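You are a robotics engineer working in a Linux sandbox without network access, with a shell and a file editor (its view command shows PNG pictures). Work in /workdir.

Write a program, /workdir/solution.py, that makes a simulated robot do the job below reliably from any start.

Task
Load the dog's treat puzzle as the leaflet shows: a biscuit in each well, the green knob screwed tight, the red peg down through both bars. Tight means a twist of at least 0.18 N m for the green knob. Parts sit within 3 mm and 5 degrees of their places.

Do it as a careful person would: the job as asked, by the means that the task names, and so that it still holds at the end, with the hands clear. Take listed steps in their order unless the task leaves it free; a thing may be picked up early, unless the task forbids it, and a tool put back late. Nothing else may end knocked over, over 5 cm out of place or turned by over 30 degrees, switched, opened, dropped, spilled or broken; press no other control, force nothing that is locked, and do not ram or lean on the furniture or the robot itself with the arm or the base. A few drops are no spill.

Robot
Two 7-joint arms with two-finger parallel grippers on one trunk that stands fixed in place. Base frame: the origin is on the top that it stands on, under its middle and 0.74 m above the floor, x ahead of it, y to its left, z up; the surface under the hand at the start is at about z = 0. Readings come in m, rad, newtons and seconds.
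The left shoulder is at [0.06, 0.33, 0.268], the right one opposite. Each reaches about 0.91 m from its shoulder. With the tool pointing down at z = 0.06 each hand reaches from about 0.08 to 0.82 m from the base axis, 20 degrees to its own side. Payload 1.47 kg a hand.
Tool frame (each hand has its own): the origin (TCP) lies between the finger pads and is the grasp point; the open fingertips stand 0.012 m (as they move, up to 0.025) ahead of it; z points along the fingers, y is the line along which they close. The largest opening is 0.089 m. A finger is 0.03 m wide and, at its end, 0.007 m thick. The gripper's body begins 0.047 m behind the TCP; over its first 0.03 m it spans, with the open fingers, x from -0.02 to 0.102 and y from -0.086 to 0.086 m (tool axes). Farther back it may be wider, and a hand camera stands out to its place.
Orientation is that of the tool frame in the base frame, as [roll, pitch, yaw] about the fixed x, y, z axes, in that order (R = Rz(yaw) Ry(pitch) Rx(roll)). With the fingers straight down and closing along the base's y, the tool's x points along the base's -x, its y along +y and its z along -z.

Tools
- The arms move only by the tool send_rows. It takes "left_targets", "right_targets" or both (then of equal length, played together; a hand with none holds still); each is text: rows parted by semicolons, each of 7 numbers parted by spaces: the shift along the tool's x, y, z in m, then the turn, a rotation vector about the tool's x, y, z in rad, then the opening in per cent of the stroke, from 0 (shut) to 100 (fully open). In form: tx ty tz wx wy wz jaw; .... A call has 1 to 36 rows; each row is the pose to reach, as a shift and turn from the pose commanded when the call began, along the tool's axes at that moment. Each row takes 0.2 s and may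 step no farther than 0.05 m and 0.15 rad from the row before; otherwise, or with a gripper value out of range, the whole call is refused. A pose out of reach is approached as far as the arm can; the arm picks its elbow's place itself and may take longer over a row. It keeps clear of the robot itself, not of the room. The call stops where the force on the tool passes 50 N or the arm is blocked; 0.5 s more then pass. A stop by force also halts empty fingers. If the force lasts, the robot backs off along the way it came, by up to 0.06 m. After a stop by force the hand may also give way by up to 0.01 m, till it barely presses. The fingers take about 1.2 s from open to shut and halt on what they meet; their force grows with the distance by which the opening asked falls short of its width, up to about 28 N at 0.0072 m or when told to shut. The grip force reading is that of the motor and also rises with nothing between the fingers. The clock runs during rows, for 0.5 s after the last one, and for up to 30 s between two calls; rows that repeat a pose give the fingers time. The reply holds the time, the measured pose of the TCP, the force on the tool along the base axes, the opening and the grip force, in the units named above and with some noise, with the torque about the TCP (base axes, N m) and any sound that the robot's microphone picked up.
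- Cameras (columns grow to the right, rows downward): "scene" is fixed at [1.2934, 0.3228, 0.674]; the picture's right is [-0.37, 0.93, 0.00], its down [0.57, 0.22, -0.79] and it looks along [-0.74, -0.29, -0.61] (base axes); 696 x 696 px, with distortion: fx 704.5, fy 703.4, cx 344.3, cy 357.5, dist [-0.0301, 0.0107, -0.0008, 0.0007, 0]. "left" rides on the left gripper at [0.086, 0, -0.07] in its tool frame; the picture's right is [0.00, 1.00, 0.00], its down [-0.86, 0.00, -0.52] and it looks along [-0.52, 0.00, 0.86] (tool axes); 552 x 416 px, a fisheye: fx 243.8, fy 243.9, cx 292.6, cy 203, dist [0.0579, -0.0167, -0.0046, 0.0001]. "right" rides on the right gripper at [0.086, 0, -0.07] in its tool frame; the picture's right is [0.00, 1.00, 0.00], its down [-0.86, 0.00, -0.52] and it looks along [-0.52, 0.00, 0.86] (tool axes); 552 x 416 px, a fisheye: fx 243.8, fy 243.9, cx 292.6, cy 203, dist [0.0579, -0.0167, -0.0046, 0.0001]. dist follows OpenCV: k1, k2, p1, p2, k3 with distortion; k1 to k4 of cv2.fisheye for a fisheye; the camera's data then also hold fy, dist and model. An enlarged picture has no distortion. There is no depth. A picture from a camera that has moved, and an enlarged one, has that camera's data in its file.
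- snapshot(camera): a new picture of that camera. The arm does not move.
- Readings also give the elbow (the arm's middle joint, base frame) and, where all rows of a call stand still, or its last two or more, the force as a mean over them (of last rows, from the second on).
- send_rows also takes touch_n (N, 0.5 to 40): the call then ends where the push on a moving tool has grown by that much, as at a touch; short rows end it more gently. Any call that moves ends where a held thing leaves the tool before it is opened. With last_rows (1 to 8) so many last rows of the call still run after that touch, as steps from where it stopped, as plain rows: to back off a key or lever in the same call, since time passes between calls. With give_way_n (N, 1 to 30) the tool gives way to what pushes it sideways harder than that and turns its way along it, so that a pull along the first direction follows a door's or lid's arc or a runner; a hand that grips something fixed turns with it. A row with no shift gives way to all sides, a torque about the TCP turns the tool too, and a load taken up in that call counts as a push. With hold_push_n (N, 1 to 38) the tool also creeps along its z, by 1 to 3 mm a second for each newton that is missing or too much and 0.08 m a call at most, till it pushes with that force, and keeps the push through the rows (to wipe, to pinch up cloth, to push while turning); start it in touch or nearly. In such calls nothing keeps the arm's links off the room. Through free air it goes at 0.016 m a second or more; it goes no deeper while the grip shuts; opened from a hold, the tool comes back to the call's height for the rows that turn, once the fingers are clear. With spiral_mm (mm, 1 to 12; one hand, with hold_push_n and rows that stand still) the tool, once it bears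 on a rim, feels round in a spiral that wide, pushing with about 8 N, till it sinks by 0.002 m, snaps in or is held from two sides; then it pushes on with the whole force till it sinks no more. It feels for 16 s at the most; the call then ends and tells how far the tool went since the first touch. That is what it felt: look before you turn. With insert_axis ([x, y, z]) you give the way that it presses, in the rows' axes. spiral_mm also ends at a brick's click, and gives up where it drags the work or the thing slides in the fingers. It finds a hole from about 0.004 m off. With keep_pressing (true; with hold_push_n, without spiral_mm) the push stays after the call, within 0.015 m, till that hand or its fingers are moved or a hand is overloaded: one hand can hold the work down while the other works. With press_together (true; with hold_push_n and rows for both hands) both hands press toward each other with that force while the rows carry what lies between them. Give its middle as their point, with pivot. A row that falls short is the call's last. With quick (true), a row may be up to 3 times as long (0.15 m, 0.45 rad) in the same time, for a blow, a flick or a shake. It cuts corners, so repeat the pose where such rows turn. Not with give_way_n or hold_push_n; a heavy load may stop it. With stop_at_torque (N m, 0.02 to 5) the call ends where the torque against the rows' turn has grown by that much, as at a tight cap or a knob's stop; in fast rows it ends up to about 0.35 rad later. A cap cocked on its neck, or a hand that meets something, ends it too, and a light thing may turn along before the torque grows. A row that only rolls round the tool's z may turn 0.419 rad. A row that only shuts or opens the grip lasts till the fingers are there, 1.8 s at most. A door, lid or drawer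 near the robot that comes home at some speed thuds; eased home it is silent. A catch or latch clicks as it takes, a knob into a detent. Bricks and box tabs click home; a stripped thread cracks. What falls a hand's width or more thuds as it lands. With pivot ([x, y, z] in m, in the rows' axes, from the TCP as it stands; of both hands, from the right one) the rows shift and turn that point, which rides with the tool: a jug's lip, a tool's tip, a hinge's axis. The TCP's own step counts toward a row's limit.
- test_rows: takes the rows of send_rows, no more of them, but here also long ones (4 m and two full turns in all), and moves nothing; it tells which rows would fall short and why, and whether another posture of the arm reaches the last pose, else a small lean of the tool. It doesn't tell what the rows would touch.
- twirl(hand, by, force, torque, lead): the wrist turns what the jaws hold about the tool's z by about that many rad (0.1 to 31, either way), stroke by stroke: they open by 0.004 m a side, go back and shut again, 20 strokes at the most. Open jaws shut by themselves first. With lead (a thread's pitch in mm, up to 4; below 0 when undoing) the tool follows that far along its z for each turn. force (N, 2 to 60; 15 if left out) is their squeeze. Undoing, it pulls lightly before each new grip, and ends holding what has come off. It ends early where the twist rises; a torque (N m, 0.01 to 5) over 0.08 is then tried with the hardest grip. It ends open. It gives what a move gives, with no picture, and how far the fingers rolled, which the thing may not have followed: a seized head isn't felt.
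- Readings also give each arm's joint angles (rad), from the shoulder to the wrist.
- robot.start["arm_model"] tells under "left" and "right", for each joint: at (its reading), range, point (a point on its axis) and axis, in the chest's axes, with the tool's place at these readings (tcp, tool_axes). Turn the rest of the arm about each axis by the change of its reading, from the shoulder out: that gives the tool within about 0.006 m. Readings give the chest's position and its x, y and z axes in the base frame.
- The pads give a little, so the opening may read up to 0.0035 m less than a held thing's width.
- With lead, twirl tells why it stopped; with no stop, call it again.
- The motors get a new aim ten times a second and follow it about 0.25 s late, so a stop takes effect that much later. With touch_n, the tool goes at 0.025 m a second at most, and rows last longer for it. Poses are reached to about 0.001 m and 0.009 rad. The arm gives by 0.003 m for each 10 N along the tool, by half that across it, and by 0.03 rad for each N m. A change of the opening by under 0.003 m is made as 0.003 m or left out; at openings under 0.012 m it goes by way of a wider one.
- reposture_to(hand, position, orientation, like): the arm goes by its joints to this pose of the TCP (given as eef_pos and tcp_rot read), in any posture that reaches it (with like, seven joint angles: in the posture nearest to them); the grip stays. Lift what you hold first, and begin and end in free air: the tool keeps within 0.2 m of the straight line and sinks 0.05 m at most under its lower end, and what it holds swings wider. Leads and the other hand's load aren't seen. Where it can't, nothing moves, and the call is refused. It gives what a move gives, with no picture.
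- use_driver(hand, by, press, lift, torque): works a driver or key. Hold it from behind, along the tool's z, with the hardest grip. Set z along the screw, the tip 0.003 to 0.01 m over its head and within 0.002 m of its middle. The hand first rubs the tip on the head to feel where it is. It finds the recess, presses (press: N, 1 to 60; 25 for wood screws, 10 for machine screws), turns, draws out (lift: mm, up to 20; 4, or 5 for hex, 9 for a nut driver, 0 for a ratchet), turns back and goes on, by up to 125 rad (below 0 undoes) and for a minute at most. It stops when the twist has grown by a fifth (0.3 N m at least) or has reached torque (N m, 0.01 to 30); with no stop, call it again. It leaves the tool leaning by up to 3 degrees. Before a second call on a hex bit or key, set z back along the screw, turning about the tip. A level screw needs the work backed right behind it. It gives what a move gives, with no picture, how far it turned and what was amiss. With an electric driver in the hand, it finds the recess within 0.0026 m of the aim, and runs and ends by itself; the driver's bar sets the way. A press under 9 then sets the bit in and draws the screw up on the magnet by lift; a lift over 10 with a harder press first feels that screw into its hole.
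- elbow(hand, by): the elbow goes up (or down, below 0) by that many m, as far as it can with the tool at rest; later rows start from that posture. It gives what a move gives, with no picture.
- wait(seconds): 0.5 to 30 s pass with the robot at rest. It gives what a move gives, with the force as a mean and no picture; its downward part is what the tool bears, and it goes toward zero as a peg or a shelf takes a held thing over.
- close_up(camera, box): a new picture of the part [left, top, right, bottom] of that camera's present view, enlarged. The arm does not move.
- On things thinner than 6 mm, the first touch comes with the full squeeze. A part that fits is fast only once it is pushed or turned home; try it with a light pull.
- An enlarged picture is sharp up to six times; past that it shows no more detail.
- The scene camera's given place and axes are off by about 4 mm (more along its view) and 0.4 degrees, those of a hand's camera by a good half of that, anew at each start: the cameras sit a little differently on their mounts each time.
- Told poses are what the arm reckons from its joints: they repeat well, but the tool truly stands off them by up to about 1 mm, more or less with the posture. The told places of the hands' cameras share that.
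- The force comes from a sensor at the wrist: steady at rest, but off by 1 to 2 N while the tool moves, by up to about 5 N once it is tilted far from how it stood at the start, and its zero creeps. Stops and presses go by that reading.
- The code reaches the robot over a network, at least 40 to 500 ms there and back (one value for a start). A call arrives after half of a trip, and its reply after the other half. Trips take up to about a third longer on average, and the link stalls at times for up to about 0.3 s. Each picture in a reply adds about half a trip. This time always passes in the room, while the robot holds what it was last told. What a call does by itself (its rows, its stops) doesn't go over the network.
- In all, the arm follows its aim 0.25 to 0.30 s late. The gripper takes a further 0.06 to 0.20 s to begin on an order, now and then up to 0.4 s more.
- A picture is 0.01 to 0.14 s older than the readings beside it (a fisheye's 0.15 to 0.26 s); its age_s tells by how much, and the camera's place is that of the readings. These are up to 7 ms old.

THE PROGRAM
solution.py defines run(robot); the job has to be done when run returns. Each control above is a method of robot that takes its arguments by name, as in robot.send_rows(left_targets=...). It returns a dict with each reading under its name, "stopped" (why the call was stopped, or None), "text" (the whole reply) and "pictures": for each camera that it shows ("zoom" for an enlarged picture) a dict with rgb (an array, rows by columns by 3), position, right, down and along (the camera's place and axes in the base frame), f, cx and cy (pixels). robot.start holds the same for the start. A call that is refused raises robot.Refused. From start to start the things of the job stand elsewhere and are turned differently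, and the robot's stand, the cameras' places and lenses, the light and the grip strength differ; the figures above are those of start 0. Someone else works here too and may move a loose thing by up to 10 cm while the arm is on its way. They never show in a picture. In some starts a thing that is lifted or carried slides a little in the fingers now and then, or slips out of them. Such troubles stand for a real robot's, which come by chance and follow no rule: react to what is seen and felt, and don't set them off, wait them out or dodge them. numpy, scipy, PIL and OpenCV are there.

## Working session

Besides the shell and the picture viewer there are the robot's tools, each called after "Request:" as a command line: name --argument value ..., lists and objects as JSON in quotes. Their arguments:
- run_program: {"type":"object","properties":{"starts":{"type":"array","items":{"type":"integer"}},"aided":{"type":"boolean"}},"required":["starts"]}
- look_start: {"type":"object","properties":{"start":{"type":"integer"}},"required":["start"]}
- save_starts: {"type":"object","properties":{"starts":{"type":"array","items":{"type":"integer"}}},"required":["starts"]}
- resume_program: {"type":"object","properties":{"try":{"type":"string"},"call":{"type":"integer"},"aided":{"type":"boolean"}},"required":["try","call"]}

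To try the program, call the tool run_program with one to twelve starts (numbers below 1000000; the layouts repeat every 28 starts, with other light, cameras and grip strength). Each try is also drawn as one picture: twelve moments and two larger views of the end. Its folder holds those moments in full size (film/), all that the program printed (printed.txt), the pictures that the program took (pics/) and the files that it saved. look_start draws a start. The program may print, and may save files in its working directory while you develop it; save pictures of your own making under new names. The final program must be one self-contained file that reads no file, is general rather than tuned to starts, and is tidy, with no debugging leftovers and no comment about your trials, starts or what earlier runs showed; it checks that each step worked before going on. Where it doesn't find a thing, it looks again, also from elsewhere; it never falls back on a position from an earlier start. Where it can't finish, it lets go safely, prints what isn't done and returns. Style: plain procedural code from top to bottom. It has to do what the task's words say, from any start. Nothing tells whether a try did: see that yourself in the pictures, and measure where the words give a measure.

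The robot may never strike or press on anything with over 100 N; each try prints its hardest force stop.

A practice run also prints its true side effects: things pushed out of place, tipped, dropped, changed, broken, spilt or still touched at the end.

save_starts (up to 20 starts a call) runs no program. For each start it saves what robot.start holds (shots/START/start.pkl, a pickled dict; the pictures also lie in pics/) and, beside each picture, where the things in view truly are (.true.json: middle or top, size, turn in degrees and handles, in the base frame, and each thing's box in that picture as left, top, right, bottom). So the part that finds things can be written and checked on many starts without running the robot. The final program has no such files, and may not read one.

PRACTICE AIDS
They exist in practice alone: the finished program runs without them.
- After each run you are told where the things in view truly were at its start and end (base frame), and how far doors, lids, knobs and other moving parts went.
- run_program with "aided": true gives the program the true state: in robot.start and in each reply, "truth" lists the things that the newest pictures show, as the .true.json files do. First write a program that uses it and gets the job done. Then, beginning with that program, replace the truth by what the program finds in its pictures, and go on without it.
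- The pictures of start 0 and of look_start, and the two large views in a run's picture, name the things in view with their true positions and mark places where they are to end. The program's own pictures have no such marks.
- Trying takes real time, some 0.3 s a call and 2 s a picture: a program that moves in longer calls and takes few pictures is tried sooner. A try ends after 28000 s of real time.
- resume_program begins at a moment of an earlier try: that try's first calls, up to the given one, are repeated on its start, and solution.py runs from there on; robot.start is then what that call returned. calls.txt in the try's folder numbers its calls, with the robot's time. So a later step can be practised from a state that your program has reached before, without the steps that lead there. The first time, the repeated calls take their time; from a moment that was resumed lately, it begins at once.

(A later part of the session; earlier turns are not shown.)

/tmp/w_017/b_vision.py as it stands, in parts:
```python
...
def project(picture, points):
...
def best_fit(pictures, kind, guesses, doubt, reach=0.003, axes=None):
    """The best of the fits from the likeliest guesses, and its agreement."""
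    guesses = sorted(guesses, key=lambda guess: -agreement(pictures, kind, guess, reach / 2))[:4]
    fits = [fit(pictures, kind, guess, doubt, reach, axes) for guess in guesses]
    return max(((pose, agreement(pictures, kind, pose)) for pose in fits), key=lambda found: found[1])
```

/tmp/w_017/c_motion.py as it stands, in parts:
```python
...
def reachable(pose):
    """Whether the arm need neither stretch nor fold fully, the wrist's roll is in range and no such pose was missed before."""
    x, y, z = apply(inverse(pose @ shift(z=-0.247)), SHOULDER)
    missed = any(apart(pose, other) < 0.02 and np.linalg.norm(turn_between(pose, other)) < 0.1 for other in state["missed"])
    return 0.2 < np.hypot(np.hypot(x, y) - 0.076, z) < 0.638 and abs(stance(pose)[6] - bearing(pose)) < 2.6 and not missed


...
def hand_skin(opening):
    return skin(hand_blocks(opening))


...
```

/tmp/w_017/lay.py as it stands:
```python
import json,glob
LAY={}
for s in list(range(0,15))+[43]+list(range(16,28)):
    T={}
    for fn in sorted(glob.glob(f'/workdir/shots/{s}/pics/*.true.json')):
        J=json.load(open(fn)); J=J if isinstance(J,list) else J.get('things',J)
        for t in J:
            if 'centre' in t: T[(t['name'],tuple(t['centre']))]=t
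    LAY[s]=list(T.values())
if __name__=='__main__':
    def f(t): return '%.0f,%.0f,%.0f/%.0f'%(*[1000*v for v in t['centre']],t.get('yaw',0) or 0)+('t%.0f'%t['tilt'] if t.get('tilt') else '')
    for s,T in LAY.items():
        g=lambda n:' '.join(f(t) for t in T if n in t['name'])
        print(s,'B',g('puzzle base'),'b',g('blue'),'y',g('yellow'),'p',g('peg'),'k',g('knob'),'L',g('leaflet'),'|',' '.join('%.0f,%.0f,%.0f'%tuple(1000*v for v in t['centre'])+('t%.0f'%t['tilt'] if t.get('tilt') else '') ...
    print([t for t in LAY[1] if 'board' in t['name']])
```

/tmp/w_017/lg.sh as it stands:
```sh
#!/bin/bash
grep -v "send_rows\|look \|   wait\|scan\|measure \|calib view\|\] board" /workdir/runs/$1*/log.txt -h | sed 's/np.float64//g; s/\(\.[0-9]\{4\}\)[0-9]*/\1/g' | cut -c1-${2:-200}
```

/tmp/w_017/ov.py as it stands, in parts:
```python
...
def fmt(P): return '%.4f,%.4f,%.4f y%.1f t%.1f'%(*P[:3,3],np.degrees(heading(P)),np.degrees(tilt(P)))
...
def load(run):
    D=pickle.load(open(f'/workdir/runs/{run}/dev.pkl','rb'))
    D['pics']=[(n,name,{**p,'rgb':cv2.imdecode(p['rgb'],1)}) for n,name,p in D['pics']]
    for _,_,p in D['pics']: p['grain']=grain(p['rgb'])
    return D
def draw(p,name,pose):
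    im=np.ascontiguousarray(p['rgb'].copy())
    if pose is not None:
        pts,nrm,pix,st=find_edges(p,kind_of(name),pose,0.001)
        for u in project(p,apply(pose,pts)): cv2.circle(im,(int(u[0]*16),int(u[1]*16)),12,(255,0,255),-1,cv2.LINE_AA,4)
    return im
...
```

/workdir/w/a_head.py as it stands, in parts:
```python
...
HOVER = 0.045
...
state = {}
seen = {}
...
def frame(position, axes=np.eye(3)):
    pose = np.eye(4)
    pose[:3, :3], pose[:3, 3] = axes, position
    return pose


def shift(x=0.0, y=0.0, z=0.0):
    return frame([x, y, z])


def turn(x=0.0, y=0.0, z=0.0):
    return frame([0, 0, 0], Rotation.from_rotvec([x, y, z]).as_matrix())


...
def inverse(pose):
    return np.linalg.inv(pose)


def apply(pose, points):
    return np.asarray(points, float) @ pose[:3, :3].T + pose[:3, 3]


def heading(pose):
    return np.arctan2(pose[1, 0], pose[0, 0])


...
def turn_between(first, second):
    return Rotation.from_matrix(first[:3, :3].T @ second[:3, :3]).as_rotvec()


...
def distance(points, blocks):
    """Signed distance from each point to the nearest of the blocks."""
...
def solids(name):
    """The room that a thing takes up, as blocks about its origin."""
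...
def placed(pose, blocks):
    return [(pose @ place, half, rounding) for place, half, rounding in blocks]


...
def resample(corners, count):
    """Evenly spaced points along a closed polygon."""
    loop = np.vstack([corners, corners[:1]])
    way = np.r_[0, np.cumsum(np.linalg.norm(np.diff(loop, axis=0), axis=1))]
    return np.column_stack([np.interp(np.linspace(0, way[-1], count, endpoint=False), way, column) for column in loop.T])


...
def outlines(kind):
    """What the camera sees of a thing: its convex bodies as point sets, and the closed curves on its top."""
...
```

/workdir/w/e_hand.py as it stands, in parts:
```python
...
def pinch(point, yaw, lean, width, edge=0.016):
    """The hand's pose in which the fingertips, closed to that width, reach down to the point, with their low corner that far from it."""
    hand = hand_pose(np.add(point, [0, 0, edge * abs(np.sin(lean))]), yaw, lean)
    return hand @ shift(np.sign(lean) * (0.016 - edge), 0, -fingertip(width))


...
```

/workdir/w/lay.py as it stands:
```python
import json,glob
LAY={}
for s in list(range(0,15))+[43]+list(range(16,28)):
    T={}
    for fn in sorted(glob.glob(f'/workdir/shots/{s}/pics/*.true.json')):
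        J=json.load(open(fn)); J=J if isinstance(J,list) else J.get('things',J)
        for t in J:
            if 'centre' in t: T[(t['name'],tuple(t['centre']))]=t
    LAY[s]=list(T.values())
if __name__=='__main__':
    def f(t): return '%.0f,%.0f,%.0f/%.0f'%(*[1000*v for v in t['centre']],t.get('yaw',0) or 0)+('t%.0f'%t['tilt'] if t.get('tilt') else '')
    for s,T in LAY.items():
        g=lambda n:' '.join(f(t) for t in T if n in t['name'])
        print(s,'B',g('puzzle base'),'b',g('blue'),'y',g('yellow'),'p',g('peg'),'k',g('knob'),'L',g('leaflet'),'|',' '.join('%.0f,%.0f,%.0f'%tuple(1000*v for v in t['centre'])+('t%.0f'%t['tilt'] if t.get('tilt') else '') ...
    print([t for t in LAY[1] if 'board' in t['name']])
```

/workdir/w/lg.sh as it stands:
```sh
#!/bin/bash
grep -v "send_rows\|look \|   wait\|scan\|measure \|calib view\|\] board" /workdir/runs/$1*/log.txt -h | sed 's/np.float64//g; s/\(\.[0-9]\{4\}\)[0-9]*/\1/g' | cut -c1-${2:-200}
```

Request:
run_program --starts '[3,14,26,21]' --aided true

```text
start 3: the program ran to its end; ended at 340 s after 224 calls; force stops 0; side effects: none; picture: runs/018_start3/film.png
truly, at the start (base frame, m): treat puzzle base middle [0.57, 0.02, 0.042], turned 180.0 degrees; blue bar middle [0.838, 0.069, 0.024], turned 180.0 degrees; yellow bar middle [0.822, -0.021, 0.02], turned 176.0 degrees; dog biscuit middle [0.37, 0.08, 0.013], turned 180.0 degrees; dog biscuit middle [0.246, -0.178, 0.007], turned 47.0 degrees; dog biscuit middle [0.151, 0.195, 0.007], turned -34.0 degrees; dog biscuit middle [0.37, 0.02, 0.013], turned 180.0 degrees; red peg middle [0.284, 0.026, 0.014], turned 142.0 degrees; green knob middle [0.309, -0.044, 0.019], turned 94.0 degrees; treat puzzle leaflet middle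 [0.575, -0.242, 0.133], turned 175.0 degrees; coffee maker water tank middle [0.552, -0.49, 0.277], turned 90.0 degrees; biscuit board middle [0.31, 0.02, 0.014], turned 180.0 degrees; coffee maker brew button middle [0.625, -0.46, 0.372], slid to -0.0 (shut 0.0, open 0.003); capsule coffee maker cord middle [0.44, -0.543, 0.189]; capsule coffee maker socket switch middle [0.398, -0.554, 0.309], turned to 9.0 degrees (shut -9.0, open 9.0); capsule coffee maker middle [0.65, -0.49, 0.285], turned 90.0 degrees
truly, at the end (base frame, m): treat puzzle base middle [0.57, 0.02, 0.042], turned 180.0 degrees; blue bar middle [0.57, 0.02, 0.048], turned -180.0 degrees; yellow bar middle [0.822, -0.021, 0.02], turned 176.0 degrees; dog biscuit middle [0.492, 0.02, 0.03], turned 180.0 degrees; dog biscuit middle [0.246, -0.178, 0.007], turned 47.0 degrees; dog biscuit middle [0.151, 0.195, 0.007], turned -34.0 degrees; dog biscuit middle [0.647, 0.02, 0.03], turned -179.0 degrees; red peg middle [0.279, 0.03, 0.014], turned 140.0 degrees; green knob middle [0.309, -0.044, 0.019], turned 94.0 degrees; treat puzzle leaflet middle [0.575, -0.242, 0.133], turned 175.0 degrees; bar board middle [0.838, 0.024, 0.007], turned 180.0 degrees; capsule coffee maker socket switch middle [0.398, -0.554, 0.309], turned to 9.0 degrees (shut -9.0, open 9.0); capsule coffee maker plug middle [0.406, -0.58, 0.275], turned 90.0 degrees; biscuit board middle [0.31, 0.02, 0.014], turned 180.0 degrees; capsule coffee maker cord middle [0.44, -0.543, 0.189]
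truly, parts that move: coffee maker brew button slides from 0 (shut) to 3 (open) mm: -0 at the start, -0 to -0 on the way, -0 at the end; capsule coffee maker socket switch turns from -9 (shut) to 9 (open) degrees: 9 at the start, 9 to 9 on the way, 9 at the end
Trouble: the arm does not reach its goal
Trouble: the arm does not reach its goal
Trouble: the arm does not reach its goal
Trouble: the arm does not reach its goal
Trouble: the arm does not reach its goal
Trouble: the arm does not reach its goal
Not done: a biscuit in the blue bar's first well; a biscuit in the blue bar's second well; the yellow bar on the post; the knob screwed tight; the peg through both bars

start 14: the program ran to its end; ended at 431 s after 305 calls; force stops 0; side effects: none; picture: runs/018_start14/film.png
truly, at the start (base frame, m): treat puzzle base middle [0.57, 0.02, 0.042], turned 180.0 degrees; blue bar middle [0.855, 0.065, 0.024], turned 180.0 degrees; yellow bar middle [0.814, -0.069, 0.018], turned 14.0 degrees; dog biscuit middle [0.173, 0.217, 0.007], turned -54.0 degrees; dog biscuit middle [0.661, 0.147, 0.007], turned 81.0 degrees; dog biscuit middle [0.286, -0.206, 0.007], turned 23.0 degrees; dog biscuit middle [0.37, 0.02, 0.013], turned 180.0 degrees; red peg middle [0.287, 0.014, 0.014], turned -180.0 degrees; green knob middle [0.345, -0.04, 0.019], turned 180.0 degrees; biscuit board middle [0.31, 0.02, 0.014], turned 180.0 degrees; treat puzzle leaflet middle [0.582, -0.248, 0.133], turned 177.0 degrees; coffee maker water tank middle [0.552, -0.49, 0.277], turned 90.0 degrees; capsule coffee maker socket switch middle [0.398, -0.554, 0.309], turned to 9.0 degrees (shut -9.0, open 9.0); coffee maker brew button middle [0.625, -0.46, 0.372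], slid to -0.0 (shut 0.0, open 0.003); capsule coffee maker cord middle [0.44, -0.543, 0.189]; capsule coffee maker plug middle [0.406, -0.58, 0.275], turned 90.0 degrees
truly, at the end (base frame, m): treat puzzle base middle [0.57, 0.02, 0.042], turned 180.0 degrees; blue bar middle [0.57, 0.02, 0.048], turned 180.0 degrees; yellow bar middle [0.814, -0.069, 0.018], turned 14.0 degrees; dog biscuit middle [0.647, 0.019, 0.03], turned -37.0 degrees; dog biscuit middle [0.491, 0.019, 0.03], turned 28.0 degrees; dog biscuit middle [0.491, 0.02, 0.05], turned 2.0 degrees; dog biscuit middle [0.647, 0.02, 0.05], turned -180.0 degrees; red peg middle [0.287, 0.014, 0.014], turned -180.0 degrees; green knob middle [0.345, -0.04, 0.019], turned 180.0 degrees; bar board middle [0.855, 0.02, 0.007], turned 180.0 degrees; capsule coffee maker socket switch middle [0.398, -0.554, 0.309], turned to 9.0 degrees (shut -9.0, open 9.0); treat puzzle leaflet middle [0.582, -0.248, 0.133], turned 177.0 degrees; capsule coffee maker plug middle [0.406, -0.58, 0.275], turned 90.0 degrees; capsule coffee maker cord middle [0.44, -0.543, 0.189]
truly, parts that move: capsule coffee maker socket switch turns from -9 (shut) to 9 (open) degrees: 9 at the start, 9 to 9 on the way, 9 at the end; coffee maker brew button slides from 0 (shut) to 3 (open) mm: -0 at the start, -0 to -0 on the way, -0 at the end
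Trouble: the fingers cannot get at the yellow bar
Trouble: the fingers cannot get at the yellow bar
Trouble: the fingers cannot get at the yellow bar
Trouble: the fingers cannot get at the yellow bar
Trouble: the fingers cannot get at the yellow bar
Not done: the yellow bar on the post; the knob screwed tight; the peg through both bars

start 26: the program ran to its end; ended at 1202 s after 698 calls; force stops 0; side effects: none; picture: runs/018_start26/film.png
truly, at the start (base frame, m): treat puzzle base middle [0.57, 0.02, 0.042], turned 180.0 degrees; blue bar middle [0.821, 0.079, 0.024], turned -25.0 degrees; yellow bar middle [0.855, -0.025, 0.02], turned -180.0 degrees; dog biscuit middle [0.317, -0.209, 0.007], turned -80.0 degrees; dog biscuit middle [0.31, 0.08, 0.013], turned -180.0 degrees; dog biscuit middle [0.154, -0.089, 0.007], turned 68.0 degrees; dog biscuit middle [0.37, 0.02, 0.013], turned -180.0 degrees; red peg middle [0.273, -0.06, 0.016], turned -31.0 degrees; green knob middle [0.345, -0.04, 0.019], turned -180.0 degrees; biscuit board middle [0.31, 0.02, 0.014], turned -180.0 degrees; treat puzzle leaflet middle [0.565, -0.259, 0.133], turned 178.0 degrees; coffee maker water tank middle [0.552, -0.49, 0.277], turned 90.0 degrees; capsule coffee maker cord middle [0.44, -0.543, 0.189]; coffee maker power button middle [0.625, -0.52, 0.372], slid to -0.0 (shut 0.0, open 0.003)
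truly, at the end (base frame, m): treat puzzle base middle [0.569, 0.02, 0.042], turned 180.0 degrees; blue bar middle [0.57, 0.02, 0.048], turned 180.0 degrees; yellow bar middle [0.57, 0.02, 0.064], turned 180.0 degrees; dog biscuit middle [0.647, 0.02, 0.03], turned -90.0 degrees; dog biscuit middle [0.645, 0.02, 0.05], turned 180.0 degrees; dog biscuit middle [0.491, 0.021, 0.05], turned 66.0 degrees; dog biscuit middle [0.49, 0.019, 0.03], turned 178.0 degrees; red peg middle [0.524, 0.02, 0.059], turned 51.0 degrees; green knob middle [0.569, 0.02, 0.082], turned 164.0 degrees; capsule coffee maker cord middle [0.44, -0.543, 0.189]
truly, parts that move: coffee maker power button slides from 0 (shut) to 3 (open) mm: -0 at the start, -0 to -0 on the way, -0 at the end
Trouble: cannot find the base
Trouble: cannot find the base
Trouble: cannot find the base
Trouble: cannot find the base
Trouble: cannot find the base
Trouble: cannot find the base
Trouble: cannot find the base
Trouble: cannot find the base
Not done: the peg through both bars

start 21: the program ran to its end; ended at 1588 s after 754 calls; force stops 0; side effects: none; picture: runs/018_start21/film.png
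truly, at the start (base frame, m): treat puzzle base middle [0.584, -0.006, 0.042], turned -174.0 degrees; blue bar middle [0.855, 0.065, 0.024], turned 180.0 degrees; yellow bar middle [0.855, -0.025, 0.02], turned 180.0 degrees; dog biscuit middle [0.118, 0.017, 0.007], turned 137.0 degrees; dog biscuit middle [0.296, -0.196, 0.007], turned 130.0 degrees; dog biscuit middle [0.33, -0.118, 0.007], turned -12.0 degrees; dog biscuit middle [0.37, 0.02, 0.013], turned 180.0 degrees; red peg middle [0.26, -0.035, 0.039], turned 180.0 degrees; green knob middle [0.345, -0.04, 0.019], turned 180.0 degrees; treat puzzle leaflet middle [0.592, -0.251, 0.133], turned 175.0 degrees; coffee maker water tank middle [0.552, -0.49, 0.277], turned 90.0 degrees; capsule coffee maker cord middle [0.44, -0.543, 0.189]; capsule coffee maker middle [0.65, -0.49, 0.285], turned 90.0 degrees; biscuit board middle [0.31, 0.02, 0.014], turned 180.0 degrees; coffee maker lid middle [0.721, -0.49, 0.399], turned to -0.0 degrees (shut 0.0, open 85.0)
truly, at the end (base frame, m): treat puzzle base middle [0.584, -0.006, 0.042], turned -173.0 degrees; blue bar middle [0.584, -0.006, 0.048], turned -173.0 degrees; yellow bar middle [0.584, -0.006, 0.064], turned -174.0 degrees; dog biscuit middle [0.507, -0.015, 0.05], turned 136.0 degrees; dog biscuit middle [0.66, 0.004, 0.05], turned 108.0 degrees; dog biscuit middle [0.505, -0.015, 0.03], turned -12.0 degrees; dog biscuit middle [0.66, 0.003, 0.03], turned 177.0 degrees; red peg middle [0.26, -0.035, 0.039], turned 180.0 degrees; green knob middle [0.584, -0.006, 0.082], turned 154.0 degrees; capsule coffee maker cord middle [0.44, -0.543, 0.189]
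truly, parts that move: coffee maker lid turns from 0 (shut) to 85 (open) degrees: -0 at the start, -0 to -0 on the way, -0 at the end
Trouble: cannot find the peg
Trouble: cannot find the base
Trouble: cannot find the base
Trouble: cannot find the base
Trouble: cannot find the base
Trouble: cannot find the base
Trouble: the arm does not reach its goal
Trouble: cannot find the base
Trouble: the arm does not reach its goal
Trouble: cannot find the base
Not done: the peg through both bars
```

```bash
cd /workdir; cat > w/why.py <<'E'
import sys,pickle
D=pickle.load(open(f'/workdir/runs/{sys.argv[1]}/dev.pkl','rb'))
for i,c in enumerate(D['calls']):
    r=c[2]
    extra=[l for l in r['text'].split('\n') if l and not l.startswith(('right_','left_','chest','clock','left joints allow','fingers rolled','strokes','stopped: stopped in row')) ] if 'left_eef_pos' in r else []
    if extra: print(i+1,r['left_eef_pos'],r['left_tcp_rot'],r['left_joint angles'],' | '.join(extra).replace('left hand out of reach, approached as far as the arm can','OOR')[:230])
E
python3 w/why.py 018_start3 | head -8; echo; w/lg.sh 018_start3 140 | awk 'NR<=4 || /take|fetch|TROUBLE|DONE/' | head -30; grep "scan board\|\] board" runs/018_start3/log.txt | sed 's/np.float[0-9]*//g' | cut -c1-120
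```

```text
1 [0.3679, 0.1343, 0.3314] [3.141, 0.0, 3.141] [1.079, -0.428, -0.408, 2.122, -0.168, 1.419, -2.412] right joints allow a turn about the tool's z of: [6.283, -1.047]
90 [0.8228, 0.0709, 0.0922] [3.14, -0.483, -0.005] [3.065, -1.557, -1.534, 0.819, -1.918, 1.253, 0.782] OOR: row 4 (row 4: joint 1 at its end (1 is at the shoulder); short by 0.007 m and 0.0 rad)
91 [0.8244, 0.073, 0.0918] [-3.141, -0.485, -0.004] [3.067, -1.557, -1.536, 0.812, -1.918, 1.25, 0.78] OOR: row 1 (row 1: joint 1 at its end (1 is at the shoulder); short by 0.005 m and 0.0 rad)
92 [0.824, 0.0729, 0.0908] [-3.141, -0.485, -0.004] [3.067, -1.559, -1.538, 0.812, -1.918, 1.248, 0.782] OOR: row 1 (row 1: joint 1 at its end (1 is at the shoulder); short by 0.005 m and 0.0 rad)
93 [0.8237, 0.0738, 0.1282] [3.135, -0.488, -0.002] [3.061, -1.48, -1.574, 0.815, -1.833, 1.267, 0.775] OOR: row 3 (row 3: joint 1 at its end (1 is at the shoulder); short by 0.008 m and 0.0 rad)
119 [0.5371, 0.2247, 0.031] [3.117, -0.642, -0.279] [1.784, -1.433, -1.796, 2.47, -2.225, 0.918, 1.075] stopped in row 7 (left hand): the force on the tool changed by as much as was asked; the commanded pose now lies on the row's line, as far along as the tool got
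143 [0.57, 0.0204, 0.0628] [3.133, -0.009, 0.004] [2.786, -1.237, -1.777, 1.602, -1.241, 1.353, 1.182] stopped in row 5 (left hand): the force on the tool changed by as much as was asked; the commanded pose now lies on the row's line, as far along as the tool got
154 [0.2458, -0.1204, 0.1308] [-3.141, -0.002, 0.002] [3.063, -1.004, -1.58, 2.033, -1.058, 1.323, 1.888] OOR: row 11 (row 11: joint 1 at its end (1 is at the shoulder); short by 0.041 m and 0.0 rad)

[4] leaflet 0.5702,-0.2435,0.0000 y-5.2 t0.0 0.8484
[17] calib [-0.0018 -0.0015 -0.0012 -0.0006  0.0018  0.0016 -0.002  -0.0019  0.
 -0.0001  0.      0.001 ] rms 0.0688 0.2174
[29] DONE find the puzzle
[35] take biscuit 1 ((7.1054e-19), '0.3699,0.0201,0.0355 y-0.0 t0.0', 0.04, (0.0104))
[56] DONE a biscuit in the base's first well
[62] take biscuit 2 ((7.1054e-19), '0.3701,0.0802,0.0362 y-0.0 t0.0', 0.04, (0.0075))
[83] DONE a biscuit in the base's second well
[89] fetch blue bar ((0.0018), '0.8276,0.0698,0.0434 y-0.1 t27.5', 0.06, (0.0230))
[92] TROUBLE the arm does not reach its goal
[107] fetch blue bar ((0.0023), '0.8243,0.0700,0.0434 y-0.2 t36.6', 0.06, (0.0231))
[127] take blue bar (0.0, '0.5497,0.2204,0.0250 y-16.8 t0.4', 0.06, (0.0539))
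[153] DONE the blue bar on the post
[156] TROUBLE the arm does not reach its goal
[170] TROUBLE the arm does not reach its goal
[184] TROUBLE the arm does not reach its goal
[198] TROUBLE the arm does not reach its goal
[212] TROUBLE the arm does not reach its goal
[19] scan board 0.3502 0.4546,0.0206,0.0090 y-0.2 t0.0
[19] scan board 0.3180 0.6586,0.0246,0.0090 y-0.2 t0.0
[23] scan board 0.3586 0.8126,0.1026,0.0090 y-0.2 t0.0
[23] scan board 0.3282 0.8626,0.1046,0.0090 y2.6 t0.0
[25] scan board 0.7147 0.8626,0.0246,0.0090 y-0.2 t0.0
[25] scan board 0.6561 0.8126,0.0246,0.0090 y-0.2 t0.0
[27] scan board 0.9180 0.3086,0.0206,0.0090 y-0.2 t0.0
[27] board 0.8194 0.3095,0.0204,0.0090 y-179.9 t0.0 [(0.6222375631332397), (0.6221171617507935), (0.6085838079452515), (
```

```bash
cd /workdir; w/lg.sh 018_start14 140 | grep -i "yellow\|leaflet" | head -8; echo; w/lg.sh 018_start26 150 | sed -n '/DONE the knob/,$p' | head -24; echo;  w/lg.sh 018_start21 150 | sed -n '/DONE the yellow/,$p' | head -32; python3 w/why.py 018_start21 | head -5
```

```text
[4] leaflet 0.5741,-0.2544,0.0000 y-2.6 t0.0 0.8182
[235] locate yellow bar 0.8133,-0.0714,0.0243 y13.8 t13.2 1.0000
[235] fetch yellow bar None
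[235] TROUBLE the fingers cannot get at the yellow bar
[242] locate yellow bar 0.8131,-0.0712,0.0244 y13.9 t13.4 0.9833
[244] seated yellow bar -0.2438,0.0914,-0.0439 y-166.4 t13.4
[250] locate yellow bar 0.8133,-0.0712,0.0239 y13.9 t13.3 0.9889
[250] fetch yellow bar None

[284] DONE the knob screwed tight
[290] locate yellow bar 0.5694,0.0201,0.0704 y179.8 t0.2 0.9408
[292] still base 0.5686,0.0201,0.0385 y-179.9 t0.0 1.0000 moved 0.0005
[292] seated yellow bar -0.0008,-0.0001,-0.0001 y-0.3 t0.2
[298] locate peg 0.2610,-0.0792,0.0207 y-124.9 t80.6 0.8499
[298] take peg (0.0, '0.2571,-0.0855,0.0408 y-121.8 t17.2', 0.034, (0.0037))
[301] still peg 0.2614,-0.0780,0.0198 y-124.7 t80.6 0.7427 moved 0.0016
[308] held peg 0.6976 slid [-2.44  0.81  1.24] swung [0.006 0.013 0.01 ]
[310] still base 0.5691,0.0202,0.0379 y-180.0 t0.0 0.9773 moved 0.0008
[310] line up peg 0.5144,0.0367,0.0943 y-58.3 t62.7 off 0.0024
[313] feel 0 0 0.0006
[321] locate peg 0.5223,0.0200,0.0790 y-0.2 t4.7 0.8346
[323] still base 0.5690,0.0198,0.0385 y-179.9 t0.0 1.0000 moved 0.0008
[323] seated peg 0.0007,-0.0003,-0.0025 y179.7 t4.7
[329] locate base 0.5690,0.0198,0.0385 y-179.9 t0.0 0.0000
[371] TROUBLE cannot find the base
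[378] locate peg 0.5223,0.0197,0.0794 y-0.3 t2.6 0.6586
[420] TROUBLE cannot find the base
[463] TROUBLE cannot find the base
[470] locate peg 0.5225,0.0199,0.0800 y-0.2 t6.0 0.7458
[512] TROUBLE cannot find the base
[555] TROUBLE cannot find the base
[562] locate peg 0.5227,0.0200,0.0805 y-0.2 t3.9 0.6060
[604] TROUBLE cannot find the base

[249] DONE the yellow bar on the post
[255] locate knob 0.3449,-0.0406,0.0316 y-0.3 t0.2 0.6571
[255] take knob ((7.1054e-19), '0.3449,-0.0406,0.0400 y-0.0 t0.0', 0.048, (0.0084))
[258] still knob 0.3448,-0.0404,0.0319 y0.2 t0.2 0.8646 moved 0.0004
[265] held knob 0.9013 slid [ 0.89 -0.27 -0.59] swung [-0.002  0.016 -0.003]
[267] still base 0.5842,-0.0065,0.0380 y-173.9 t0.0 0.9619 moved 0.0013
[267] line up knob 0.5839,-0.0068,0.1029 y-3.9 t0.7 off 0.0019
[271] feel 0 0 0.0008
[273]    twirl {'hand': 'left', 'by': 31, 'force': 20, 'torque': 0.3, 'lead': 1.25} n1 552.5000 [0.5836, -0.0065, 0.1087] [3.14, -0.01, 2.548] F [0.1,
[273] twirl 19.3730 7 None None
[274]    twirl {'hand': 'left', 'by': 31, 'force': 20, 'torque': 0.3, 'lead': 1.25} n1 616.3000 [0.5832, -0.0066, 0.1066] [3.126, 0.002, 2.545] F [0.0
[274] twirl 15.7080 6 None None
[275]    twirl {'hand': 'left', 'by': 31, 'force': 20, 'torque': 0.3, 'lead': 1.25} n1 642.5000 [0.5825, -0.0069, 0.105] [3.138, 0.012, -2.514] F [0.0
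[275] twirl 2.3210 3 the twist at the wrist rose to the torque asked for None
[283] locate knob 0.5833,-0.0064,0.0955 y-0.3 t0.4 0.7667
[285] still base 0.5830,-0.0064,0.0388 y-173.7 t0.0 0.9527 moved 0.0014
[285] seated knob -0.0004,0.0000,-0.0003 y173.4 t0.4
[285] DONE the knob screwed tight
[291] locate yellow bar 0.5834,-0.0067,0.0709 y-174.0 t1.7 0.9533
[293] still base 0.5831,-0.0065,0.0384 y-173.8 t0.0 1.0000 moved 0.0004
[293] seated yellow bar -0.0002,0.0002,0.0004 y-0.2 t1.7
[299] locate peg 0.2455,-0.0395,0.0250 y-0.3 t0.0 0.0000
[307] locate peg 0.2445,-0.0395,0.0250 y-0.3 t0.0 0.0000
[315] locate peg 0.2485,-0.0195,0.0250 y-0.3 t0.0 0.0000
[323] locate peg 0.2445,-0.0395,0.0250 y-0.3 t0.0 0.0000
[323] TROUBLE cannot find the peg
[332] locate peg 0.2597,-0.0355,0.0610 y-0.3 t1.1 0.6710
[334] still base 0.5831,-0.0065,0.0384 y-173.8 t0.0 0.0000 moved 0.0000
[340] locate base 0.5831,-0.0065,0.0384 y-173.8 t0.0 0.0000
[382] TROUBLE cannot find the base
[389] locate yellow bar 0.5833,-0.0066,0.0700 y-174.0 t1.3 0.9338
[431] TROUBLE cannot find the base
1 [0.4288, 0.1733, 0.2941] [3.141, 0.0, 3.14] [1.241, -0.367, -0.719, 2.117, -0.246, 1.312, -2.524] right joints allow a turn about the tool's z of: [6.283, -0.873]
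103 [0.5356, 0.2243, 0.0302] [3.141, -0.644, -0.304] [0.981, 0.436, -0.661, 2.323, 2.396, 0.251, -2.203] stopped in row 9 (left hand): the force on the tool changed by as much as was asked; the commanded pose now lies on the row's line, as far along as the tool got
130 [0.5843, -0.0073, 0.0641] [-3.131, -0.006, 0.106] [0.96, 0.771, -0.508, 1.51, 0.41, 0.97, 0.445] stopped in row 6 (left hand): the force on the tool changed by as much as was asked; the commanded pose now lies on the row's line, as far along as the tool got
213 [0.5244, 0.2273, 0.0299] [-3.141, -0.806, -0.297] [0.747, 0.667, -0.66, 2.649, -0.408, -0.969, 0.466] stopped in row 9 (left hand): the force on the tool changed by as much as was asked; the commanded pose now lies on the row's line, as far along as the tool got
239 [0.5841, -0.0071, 0.084] [3.14, -0.003, 0.101] [0.093, 0.778, 0.646, 1.499, -0.517, 1.033, 0.969] stopped in row 6 (left hand): the force on the tool changed by as much as was asked; the commanded pose now lies on the row's line, as far along as the tool got
```

```bash
cd /workdir; python3 - <<'E'
import pickle,numpy as np
for run in ('018_start3','018_start14','018_start26','018_start21'):
    D=pickle.load(open(f'/workdir/runs/{run}/dev.pkl','rb'))
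    R=[(i+1,c[2]) for i,c in enumerate(D['calls'][:320]) if c[0]=='send_rows']
    J=np.array([r['left_joint angles'] for _,r in R]); E=np.array([r['left_elbow'] for _,r in R])
    print(run,'min',J.min(0),'max',J.max(0),'elbow',E.min(0),E.max(0))
    if run=='018_start3':
        for i,r in R[:12]: print(i,r['left_eef_pos'],r['left_joint angles'],r['left_elbow'])
    else:
        for i,r in R[:4]: print(i,r['left_eef_pos'],r['left_joint angles'],r['left_elbow'])
E
python3 w/ov.py 018_start14 yellow,leaflet 0 236 0.9
```

```text
018_start3 min [ 0.717 -1.581 -2.168  0.812 -2.225  0.555 -2.414] max [ 3.067  1.018 -0.405  2.611  0.66   1.698  2.372] elbow [0.042  0.1401 0.2571] [0.358  0.6049 0.5602]
1 [0.3679, 0.1343, 0.3314] [1.079, -0.428, -0.408, 2.122, -0.168, 1.419, -2.412] [0.042, 0.4078, 0.5549]
2 [0.3681, 0.1342, 0.3405] [1.079, -0.426, -0.405, 2.094, -0.164, 1.443, -2.414] [0.042, 0.4078, 0.5549]
3 [0.5504, 0.1205, 0.3301] [0.817, 0.098, -0.623, 1.728, 0.518, 1.283, -1.506] [0.1311, 0.299, 0.5561]
5 [0.5699, 0.1998, 0.2759] [0.974, 0.232, -0.813, 1.696, 0.176, 1.29, 0.126] [0.1489, 0.267, 0.545]
9 [0.5599, 0.0311, 0.2077] [0.981, 0.443, -0.546, 1.581, 0.244, 1.18, -0.618] [0.175, 0.2069, 0.513]
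12 [0.5626, 0.0039, 0.2078] [1.229, 0.625, -0.897, 1.473, 0.496, 1.281, 1.485] [0.165, 0.1569, 0.4859]
15 [0.5526, 0.0167, 0.2078] [1.136, 0.497, -0.723, 1.566, 0.344, 1.208, 0.449] [0.165, 0.187, 0.5071]
18 [0.5697, -0.0098, 0.2761] [1.028, 0.585, -0.67, 1.215, 0.349, 1.459, 0.403] [0.189, 0.1789, 0.4898]
20 [0.5699, 0.2002, 0.2756] [1.011, 0.237, -0.853, 1.7, 0.187, 1.286, 0.115] [0.1481, 0.2641, 0.5449]
22 [0.7338, 0.2003, 0.2665] [0.717, 0.641, -0.761, 1.299, 0.449, 1.072, -0.031] [0.2389, 0.222, 0.4799]
24 [0.7148, -0.0005, 0.2427] [1.087, 0.75, -0.817, 1.363, 0.363, 0.735, 0.346] [0.199, 0.1478, 0.458]
26 [0.2797, 0.0002, 0.2753] [1.899, -0.412, -0.784, 2.18, -0.307, 1.271, 1.251] [0.122, 0.3969, 0.5508]
018_start14 min [ 0.728 -0.456 -2.424  0.726 -0.405  0.091 -2.379] max [ 2.707  1.391 -0.45   2.861  2.417  1.67   1.443] elbow [-0.1519  0.085   0.2849] [0.3061 0.4309 0.564 ]
1 [0.4371, 0.1522, 0.2724] [1.66, -0.456, -1.04, 2.11, -0.405, 1.299, -2.358] [0.1139, 0.4309, 0.543]
2 [0.4367, 0.1522, 0.3399] [1.651, -0.443, -0.97, 1.929, -0.363, 1.478, -2.379] [0.111, 0.425, 0.5448]
3 [0.5502, 0.1198, 0.3297] [1.4, 0.271, -1.337, 1.707, 0.726, 1.395, -1.639] [0.1261, 0.2501, 0.5471]
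5 [0.57, 0.1997, 0.2762] [1.386, 0.735, -1.576, 1.656, 0.737, 1.508, -0.244] [0.1482, 0.147, 0.486]
018_start26 min [-1.204 -0.41  -2.431  0.731 -0.88  -0.962 -2.693] max [2.896 1.562 1.67  2.724 2.231 1.66  1.396] elbow [-0.153   0.081   0.2411] [0.3241 0.4419 0.5639]
1 [0.4204, 0.1933, 0.266] [1.148, -0.407, -0.682, 2.236, -0.265, 1.239, -2.545] [0.0581, 0.4149, 0.553]
2 [0.4203, 0.1932, 0.3409] [1.148, -0.41, -0.63, 2.032, -0.239, 1.45, -2.553] [0.0559, 0.4139, 0.5538]
3 [0.5509, 0.1206, 0.3296] [0.958, 0.106, -0.775, 1.73, 0.538, 1.286, -1.525] [0.1299, 0.2951, 0.555]
5 [0.5687, 0.2, 0.2757] [1.155, 0.29, -1.038, 1.696, 0.26, 1.307, 0.063] [0.1462, 0.248, 0.5411]
018_start21 min [-0.702 -0.429 -2.105  0.792 -0.555 -0.969 -2.531] max [2.803 1.386 0.983 2.791 2.398 1.555 2.011] elbow [-0.0781  0.1059  0.2828] [0.3091 0.4049 0.566 ]
1 [0.4288, 0.1733, 0.2941] [1.241, -0.367, -0.719, 2.117, -0.246, 1.312, -2.524] [0.0711, 0.4049, 0.556]
2 [0.4283, 0.1729, 0.3398] [1.239, -0.363, -0.689, 1.99, -0.229, 1.44, -2.531] [0.0702, 0.403, 0.5561]
3 [0.5503, 0.12, 0.3299] [1.023, 0.117, -0.846, 1.726, 0.552, 1.295, -1.529] [0.129, 0.2919, 0.5551]
5 [0.5703, 0.2003, 0.2759] [1.23, 0.335, -1.143, 1.695, 0.314, 1.312, 0.026] [0.144, 0.236, 0.537]
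```

View /workdir/w/m.png

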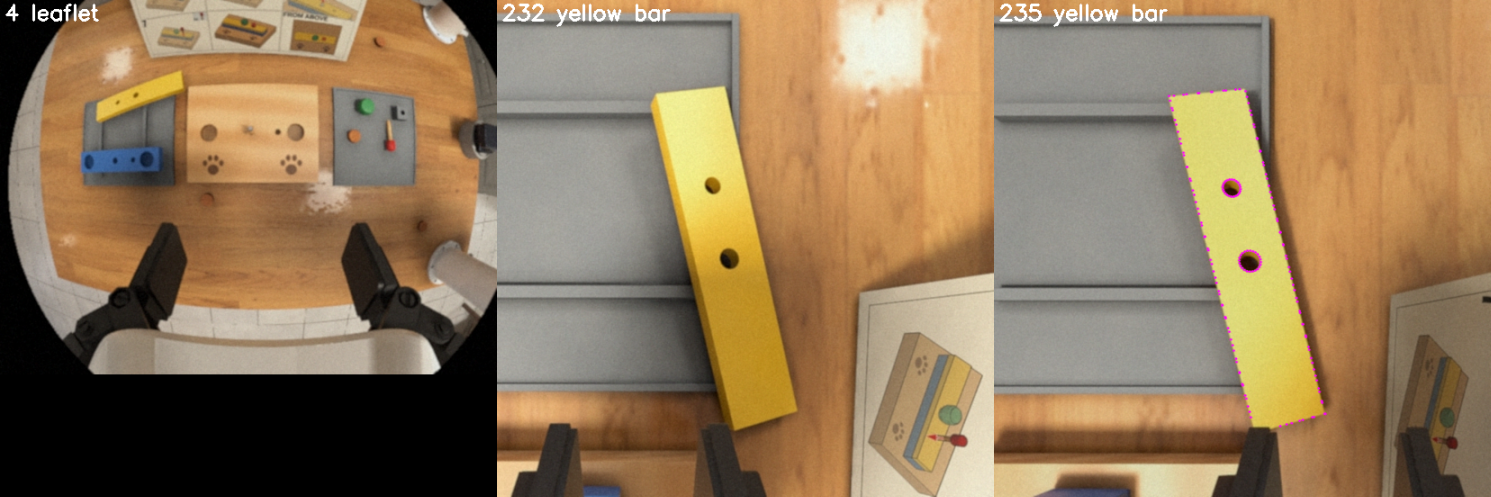

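```bash
cd /workdir/w; cat > t9.py <<'E'
exec(open('/workdir/w/t8.py').read().split("if __name__")[0])
def restore(run,n):
    D=pickle.load(open(f'/workdir/runs/{run}/dev.pkl','rb')); a,b,c=pickle.loads(D['snap'][n]); state.update(a); seen.clear(); seen.update(b); state['reading']=c; return D
restore('018_start14',235)
n='yellow bar'; P=seen[n]; print(P.round(3)); print(seen['leaflet'].round(3))
def who(hand,op):
    pts=apply(hand,hand_skin(op)); return min((distance(pts,placed(seen[k],solids(k))).min().round(4),k) for k in seen if k!=n)
level=frame(P[:3,3])@turn(z=heading(P))
for roll,dy in ((None,0),(0,0),(0,-0.15),(-0.1,0),(-0.1,-0.15),(-0.2,0)):
    best=[]
    for back in np.arange(-0.03,0.086,0.01):
        for lean in np.arange(0,0.96,0.08):
            for short in (0.002,0.003):
                O=P if roll is None else level@turn(z=dy)@turn(x=roll)
                h=O@pinch([-back,0,short-0.012],0,lean,0.046)
                if reachable(h) and reachable(shift(z=HOVER)@h): best.append((*who(h,0.06),round(back,2),round(lean,2)))
    print(roll,dy,sorted(best)[::-1][:3])
E
python3 t9.py | sed 's/np.float64//g'
```

```text
[[ 0.969 -0.246 -0.002  0.813]
 [ 0.239  0.944 -0.228 -0.071]
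 [ 0.058  0.221  0.974  0.024]
 [ 0.     0.     0.     1.   ]]
[[ 0.999  0.045  0.     0.578]
 [-0.045  0.999  0.    -0.158]
 [-0.    -0.     1.     0.   ]
 [ 0.     0.     0.     1.   ]]
None 0 [((-0.0055), 'leaflet', (0.08), (0.8)), ((-0.0056), 'leaflet', (0.07), (0.88)), ((-0.0059), 'leaflet', (0.08), (0.8))]
0 0 [((0.0218), 'base', (0.06), (0.64)), ((0.0213), 'base', (0.06), (0.64)), ((0.0206), 'base', (0.05), (0.72))]
0 -0.15 [((0.0341), 'base', (0.03), (0.64)), ((0.0334), 'base', (0.03), (0.64)), ((0.0305), 'base', (0.06), (0.48))]
-0.1 0 [((0.0237), 'base', (0.05), (0.56)), ((0.0227), 'base', (0.05), (0.56)), ((0.0214), 'base', (0.06), (0.56))]
-0.1 -0.15 [((0.0353), 'base', (0.03), (0.56)), ((0.0346), 'base', (0.03), (0.56)), ((0.0337), 'base', (0.02), (0.64))]
-0.2 0 [((0.0295), 'base', (0.02), (0.64)), ((0.0289), 'base', (0.02), (0.64)), ((0.0263), 'base', (0.03), (0.56))]
```

```bash
cd /workdir/w; cat > t10.py <<'E'
exec(open('/workdir/w/ov.py').read().split("if __name__")[0])
from lay import LAY
out=[]
for run,s in (('018_start14',14),('018_start3',3),('018_start26',26),('018_start21',21)):
    D=load(run); p=[p for n,name,p in D['pics'] if name=='leaflet'][0]
    a,b,c=pickle.loads(D['snap'][30]); t=[t for t in LAY[s] if 'leaflet' in t['name']][0]
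    T=shift(*t['centre'][:2])@turn(z=np.radians(t['yaw'])+np.pi)@shift(y=0.0965)
    print(t['size'],'true',fmt(T),'fit',fmt(b['leaflet']),end=' ')
    q={**p,'frame':p['frame']@a['correction']}
    P,sh=best_fit([q],'leaflet',[b['leaflet']],[0.03,0.01,0,0,0,0.05],0.01); print('refit',fmt(P),sh)
    big={**q,'rgb':cv2.resize(q['rgb'],None,fx=2,fy=2,interpolation=cv2.INTER_CUBIC),'f':2*q['f'],'cx':2*q['cx']+.5,'cy':2*q['cy']+.5}
    im=draw(big,'leaflet',P)
    for u in project(big,apply(T,resample(outlines('leaflet')[0][0][[0,2,6,4]],80))): cv2.circle(im,(int(u[0]),int(u[1])),1,(0,255,255),-1)
    out.append(im[:200,200:900])
cv2.imwrite('m.png',np.vstack([np.hstack(out[:2]),np.hstack(out[2:])])[...,::-1])
E
python3 t10.py
```

```text
[0.42, 0.193, 0.265] true 0.5871,-0.1516,0.0000 y-3.0 t0.0 fit 0.5784,-0.1580,0.0000 y-2.6 t0.0 refit 0.5809,-0.1579,0.0000 y-2.5 t0.0 0.8181818181818182
[0.42, 0.193, 0.265] true 0.5834,-0.1459,0.0000 y-5.0 t0.0 fit 0.5790,-0.1474,0.0000 y-5.2 t0.0 refit 0.5798,-0.1492,0.0000 y-5.3 t0.0 0.8483307088839164
[0.42, 0.193, 0.265] true 0.5684,-0.1626,0.0000 y-2.0 t0.0 fit 0.5690,-0.1611,-0.0000 y-1.6 t0.0 refit 0.5676,-0.1654,-0.0000 y-1.6 t0.0 0.8549786550064794
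[0.42, 0.193, 0.265] true 0.6004,-0.1549,0.0000 y-5.0 t0.0 fit 0.5963,-0.1618,0.0000 y-5.5 t0.0 refit 0.5962,-0.1593,0.0000 y-5.5 t0.0 0.8450115285272715
```

View /workdir/w/m.png

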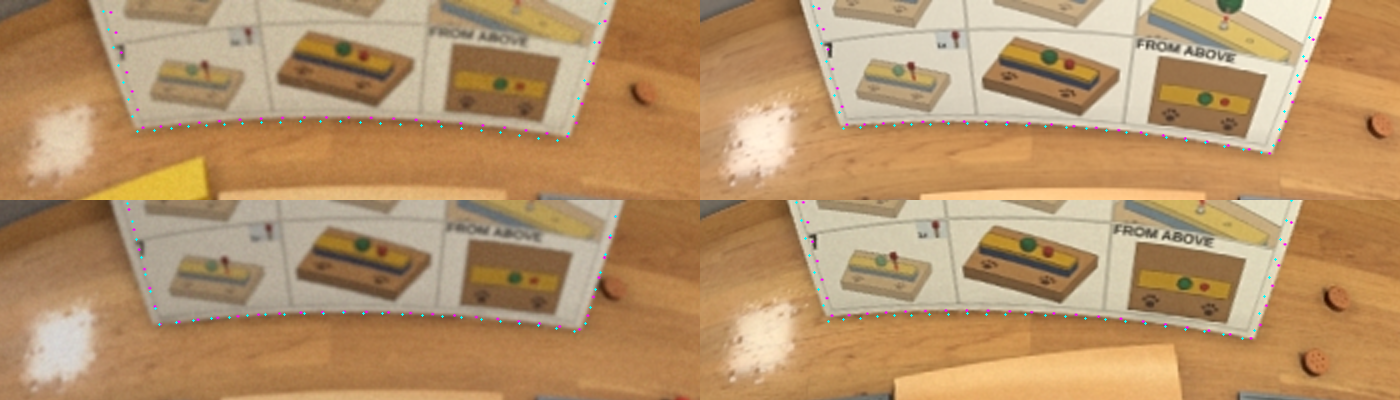

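```bash
cd /workdir/w; cat > t11.py <<'E'
exec(open('/workdir/w/ov.py').read().split("if __name__")[0])
from lay import LAY
out=[]
for run,s in (('018_start14',14),('018_start3',3),('018_start26',26),('018_start21',21),('016_start1',1)):
    D=load(run); p=[p for n,name,p in D['pics'] if name=='leaflet'][0]
    a,b,c=pickle.loads(D['snap'][30]); t=[t for t in LAY[s] if 'leaflet' in t['name']][0]
    T=shift(*t['centre'][:2])@turn(z=np.radians(t['yaw'])+np.pi)@shift(y=0.0965)
    q={**p,'frame':p['frame']@a['correction']}
    P,sh=best_fit([q],'leaflet',[T@shift(0,y,z) for z in (0,0.005,0.01) for y in (0,0.005)],[0.01,0.01,0.01,0.05,0,0.05],0.008); O=inverse(T)@P; print(np.round(O[:3,3]*1000,1),np.round(turn_between(T,P),3),sh)
    big={**q,'rgb':cv2.resize(q['rgb'],None,fx=2,fy=2,interpolation=cv2.INTER_CUBIC),'f':2*q['f'],'cx':2*q['cx']+.5,'cy':2*q['cy']+.5}
    out.append(draw(big,'leaflet',P)[:200,200:900])
cv2.imwrite('m.png',np.vstack([np.hstack(out[:2]),np.hstack(out[2:4])])[...,::-1])
E
python3 t11.py; python3 - <<'E'
import cv2,numpy as np
a=[cv2.imread(f'/workdir/shots/{s}/pics/'+n) for s in (12,14) for n in sorted(__import__('os').listdir(f'/workdir/shots/{s}/pics')) if n.endswith('scene.png')]
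cv2.imwrite('/workdir/w/m2.png',np.hstack(a))
E
```

```text
[-0.8 -3.3  6.4] [-0.119 -0.     0.007] 1.0
[ 1.  -1.2  4.6] [-0.114 -0.    -0.004] 1.0
[ 4.1 -0.   5.4] [-0.108 -0.     0.006] 1.0
[-0.4 -2.3  5.3] [-0.113  0.    -0.01 ] 1.0
[ 0.4 -2.3  6.7] [-0.119  0.    -0.004] 1.0
```

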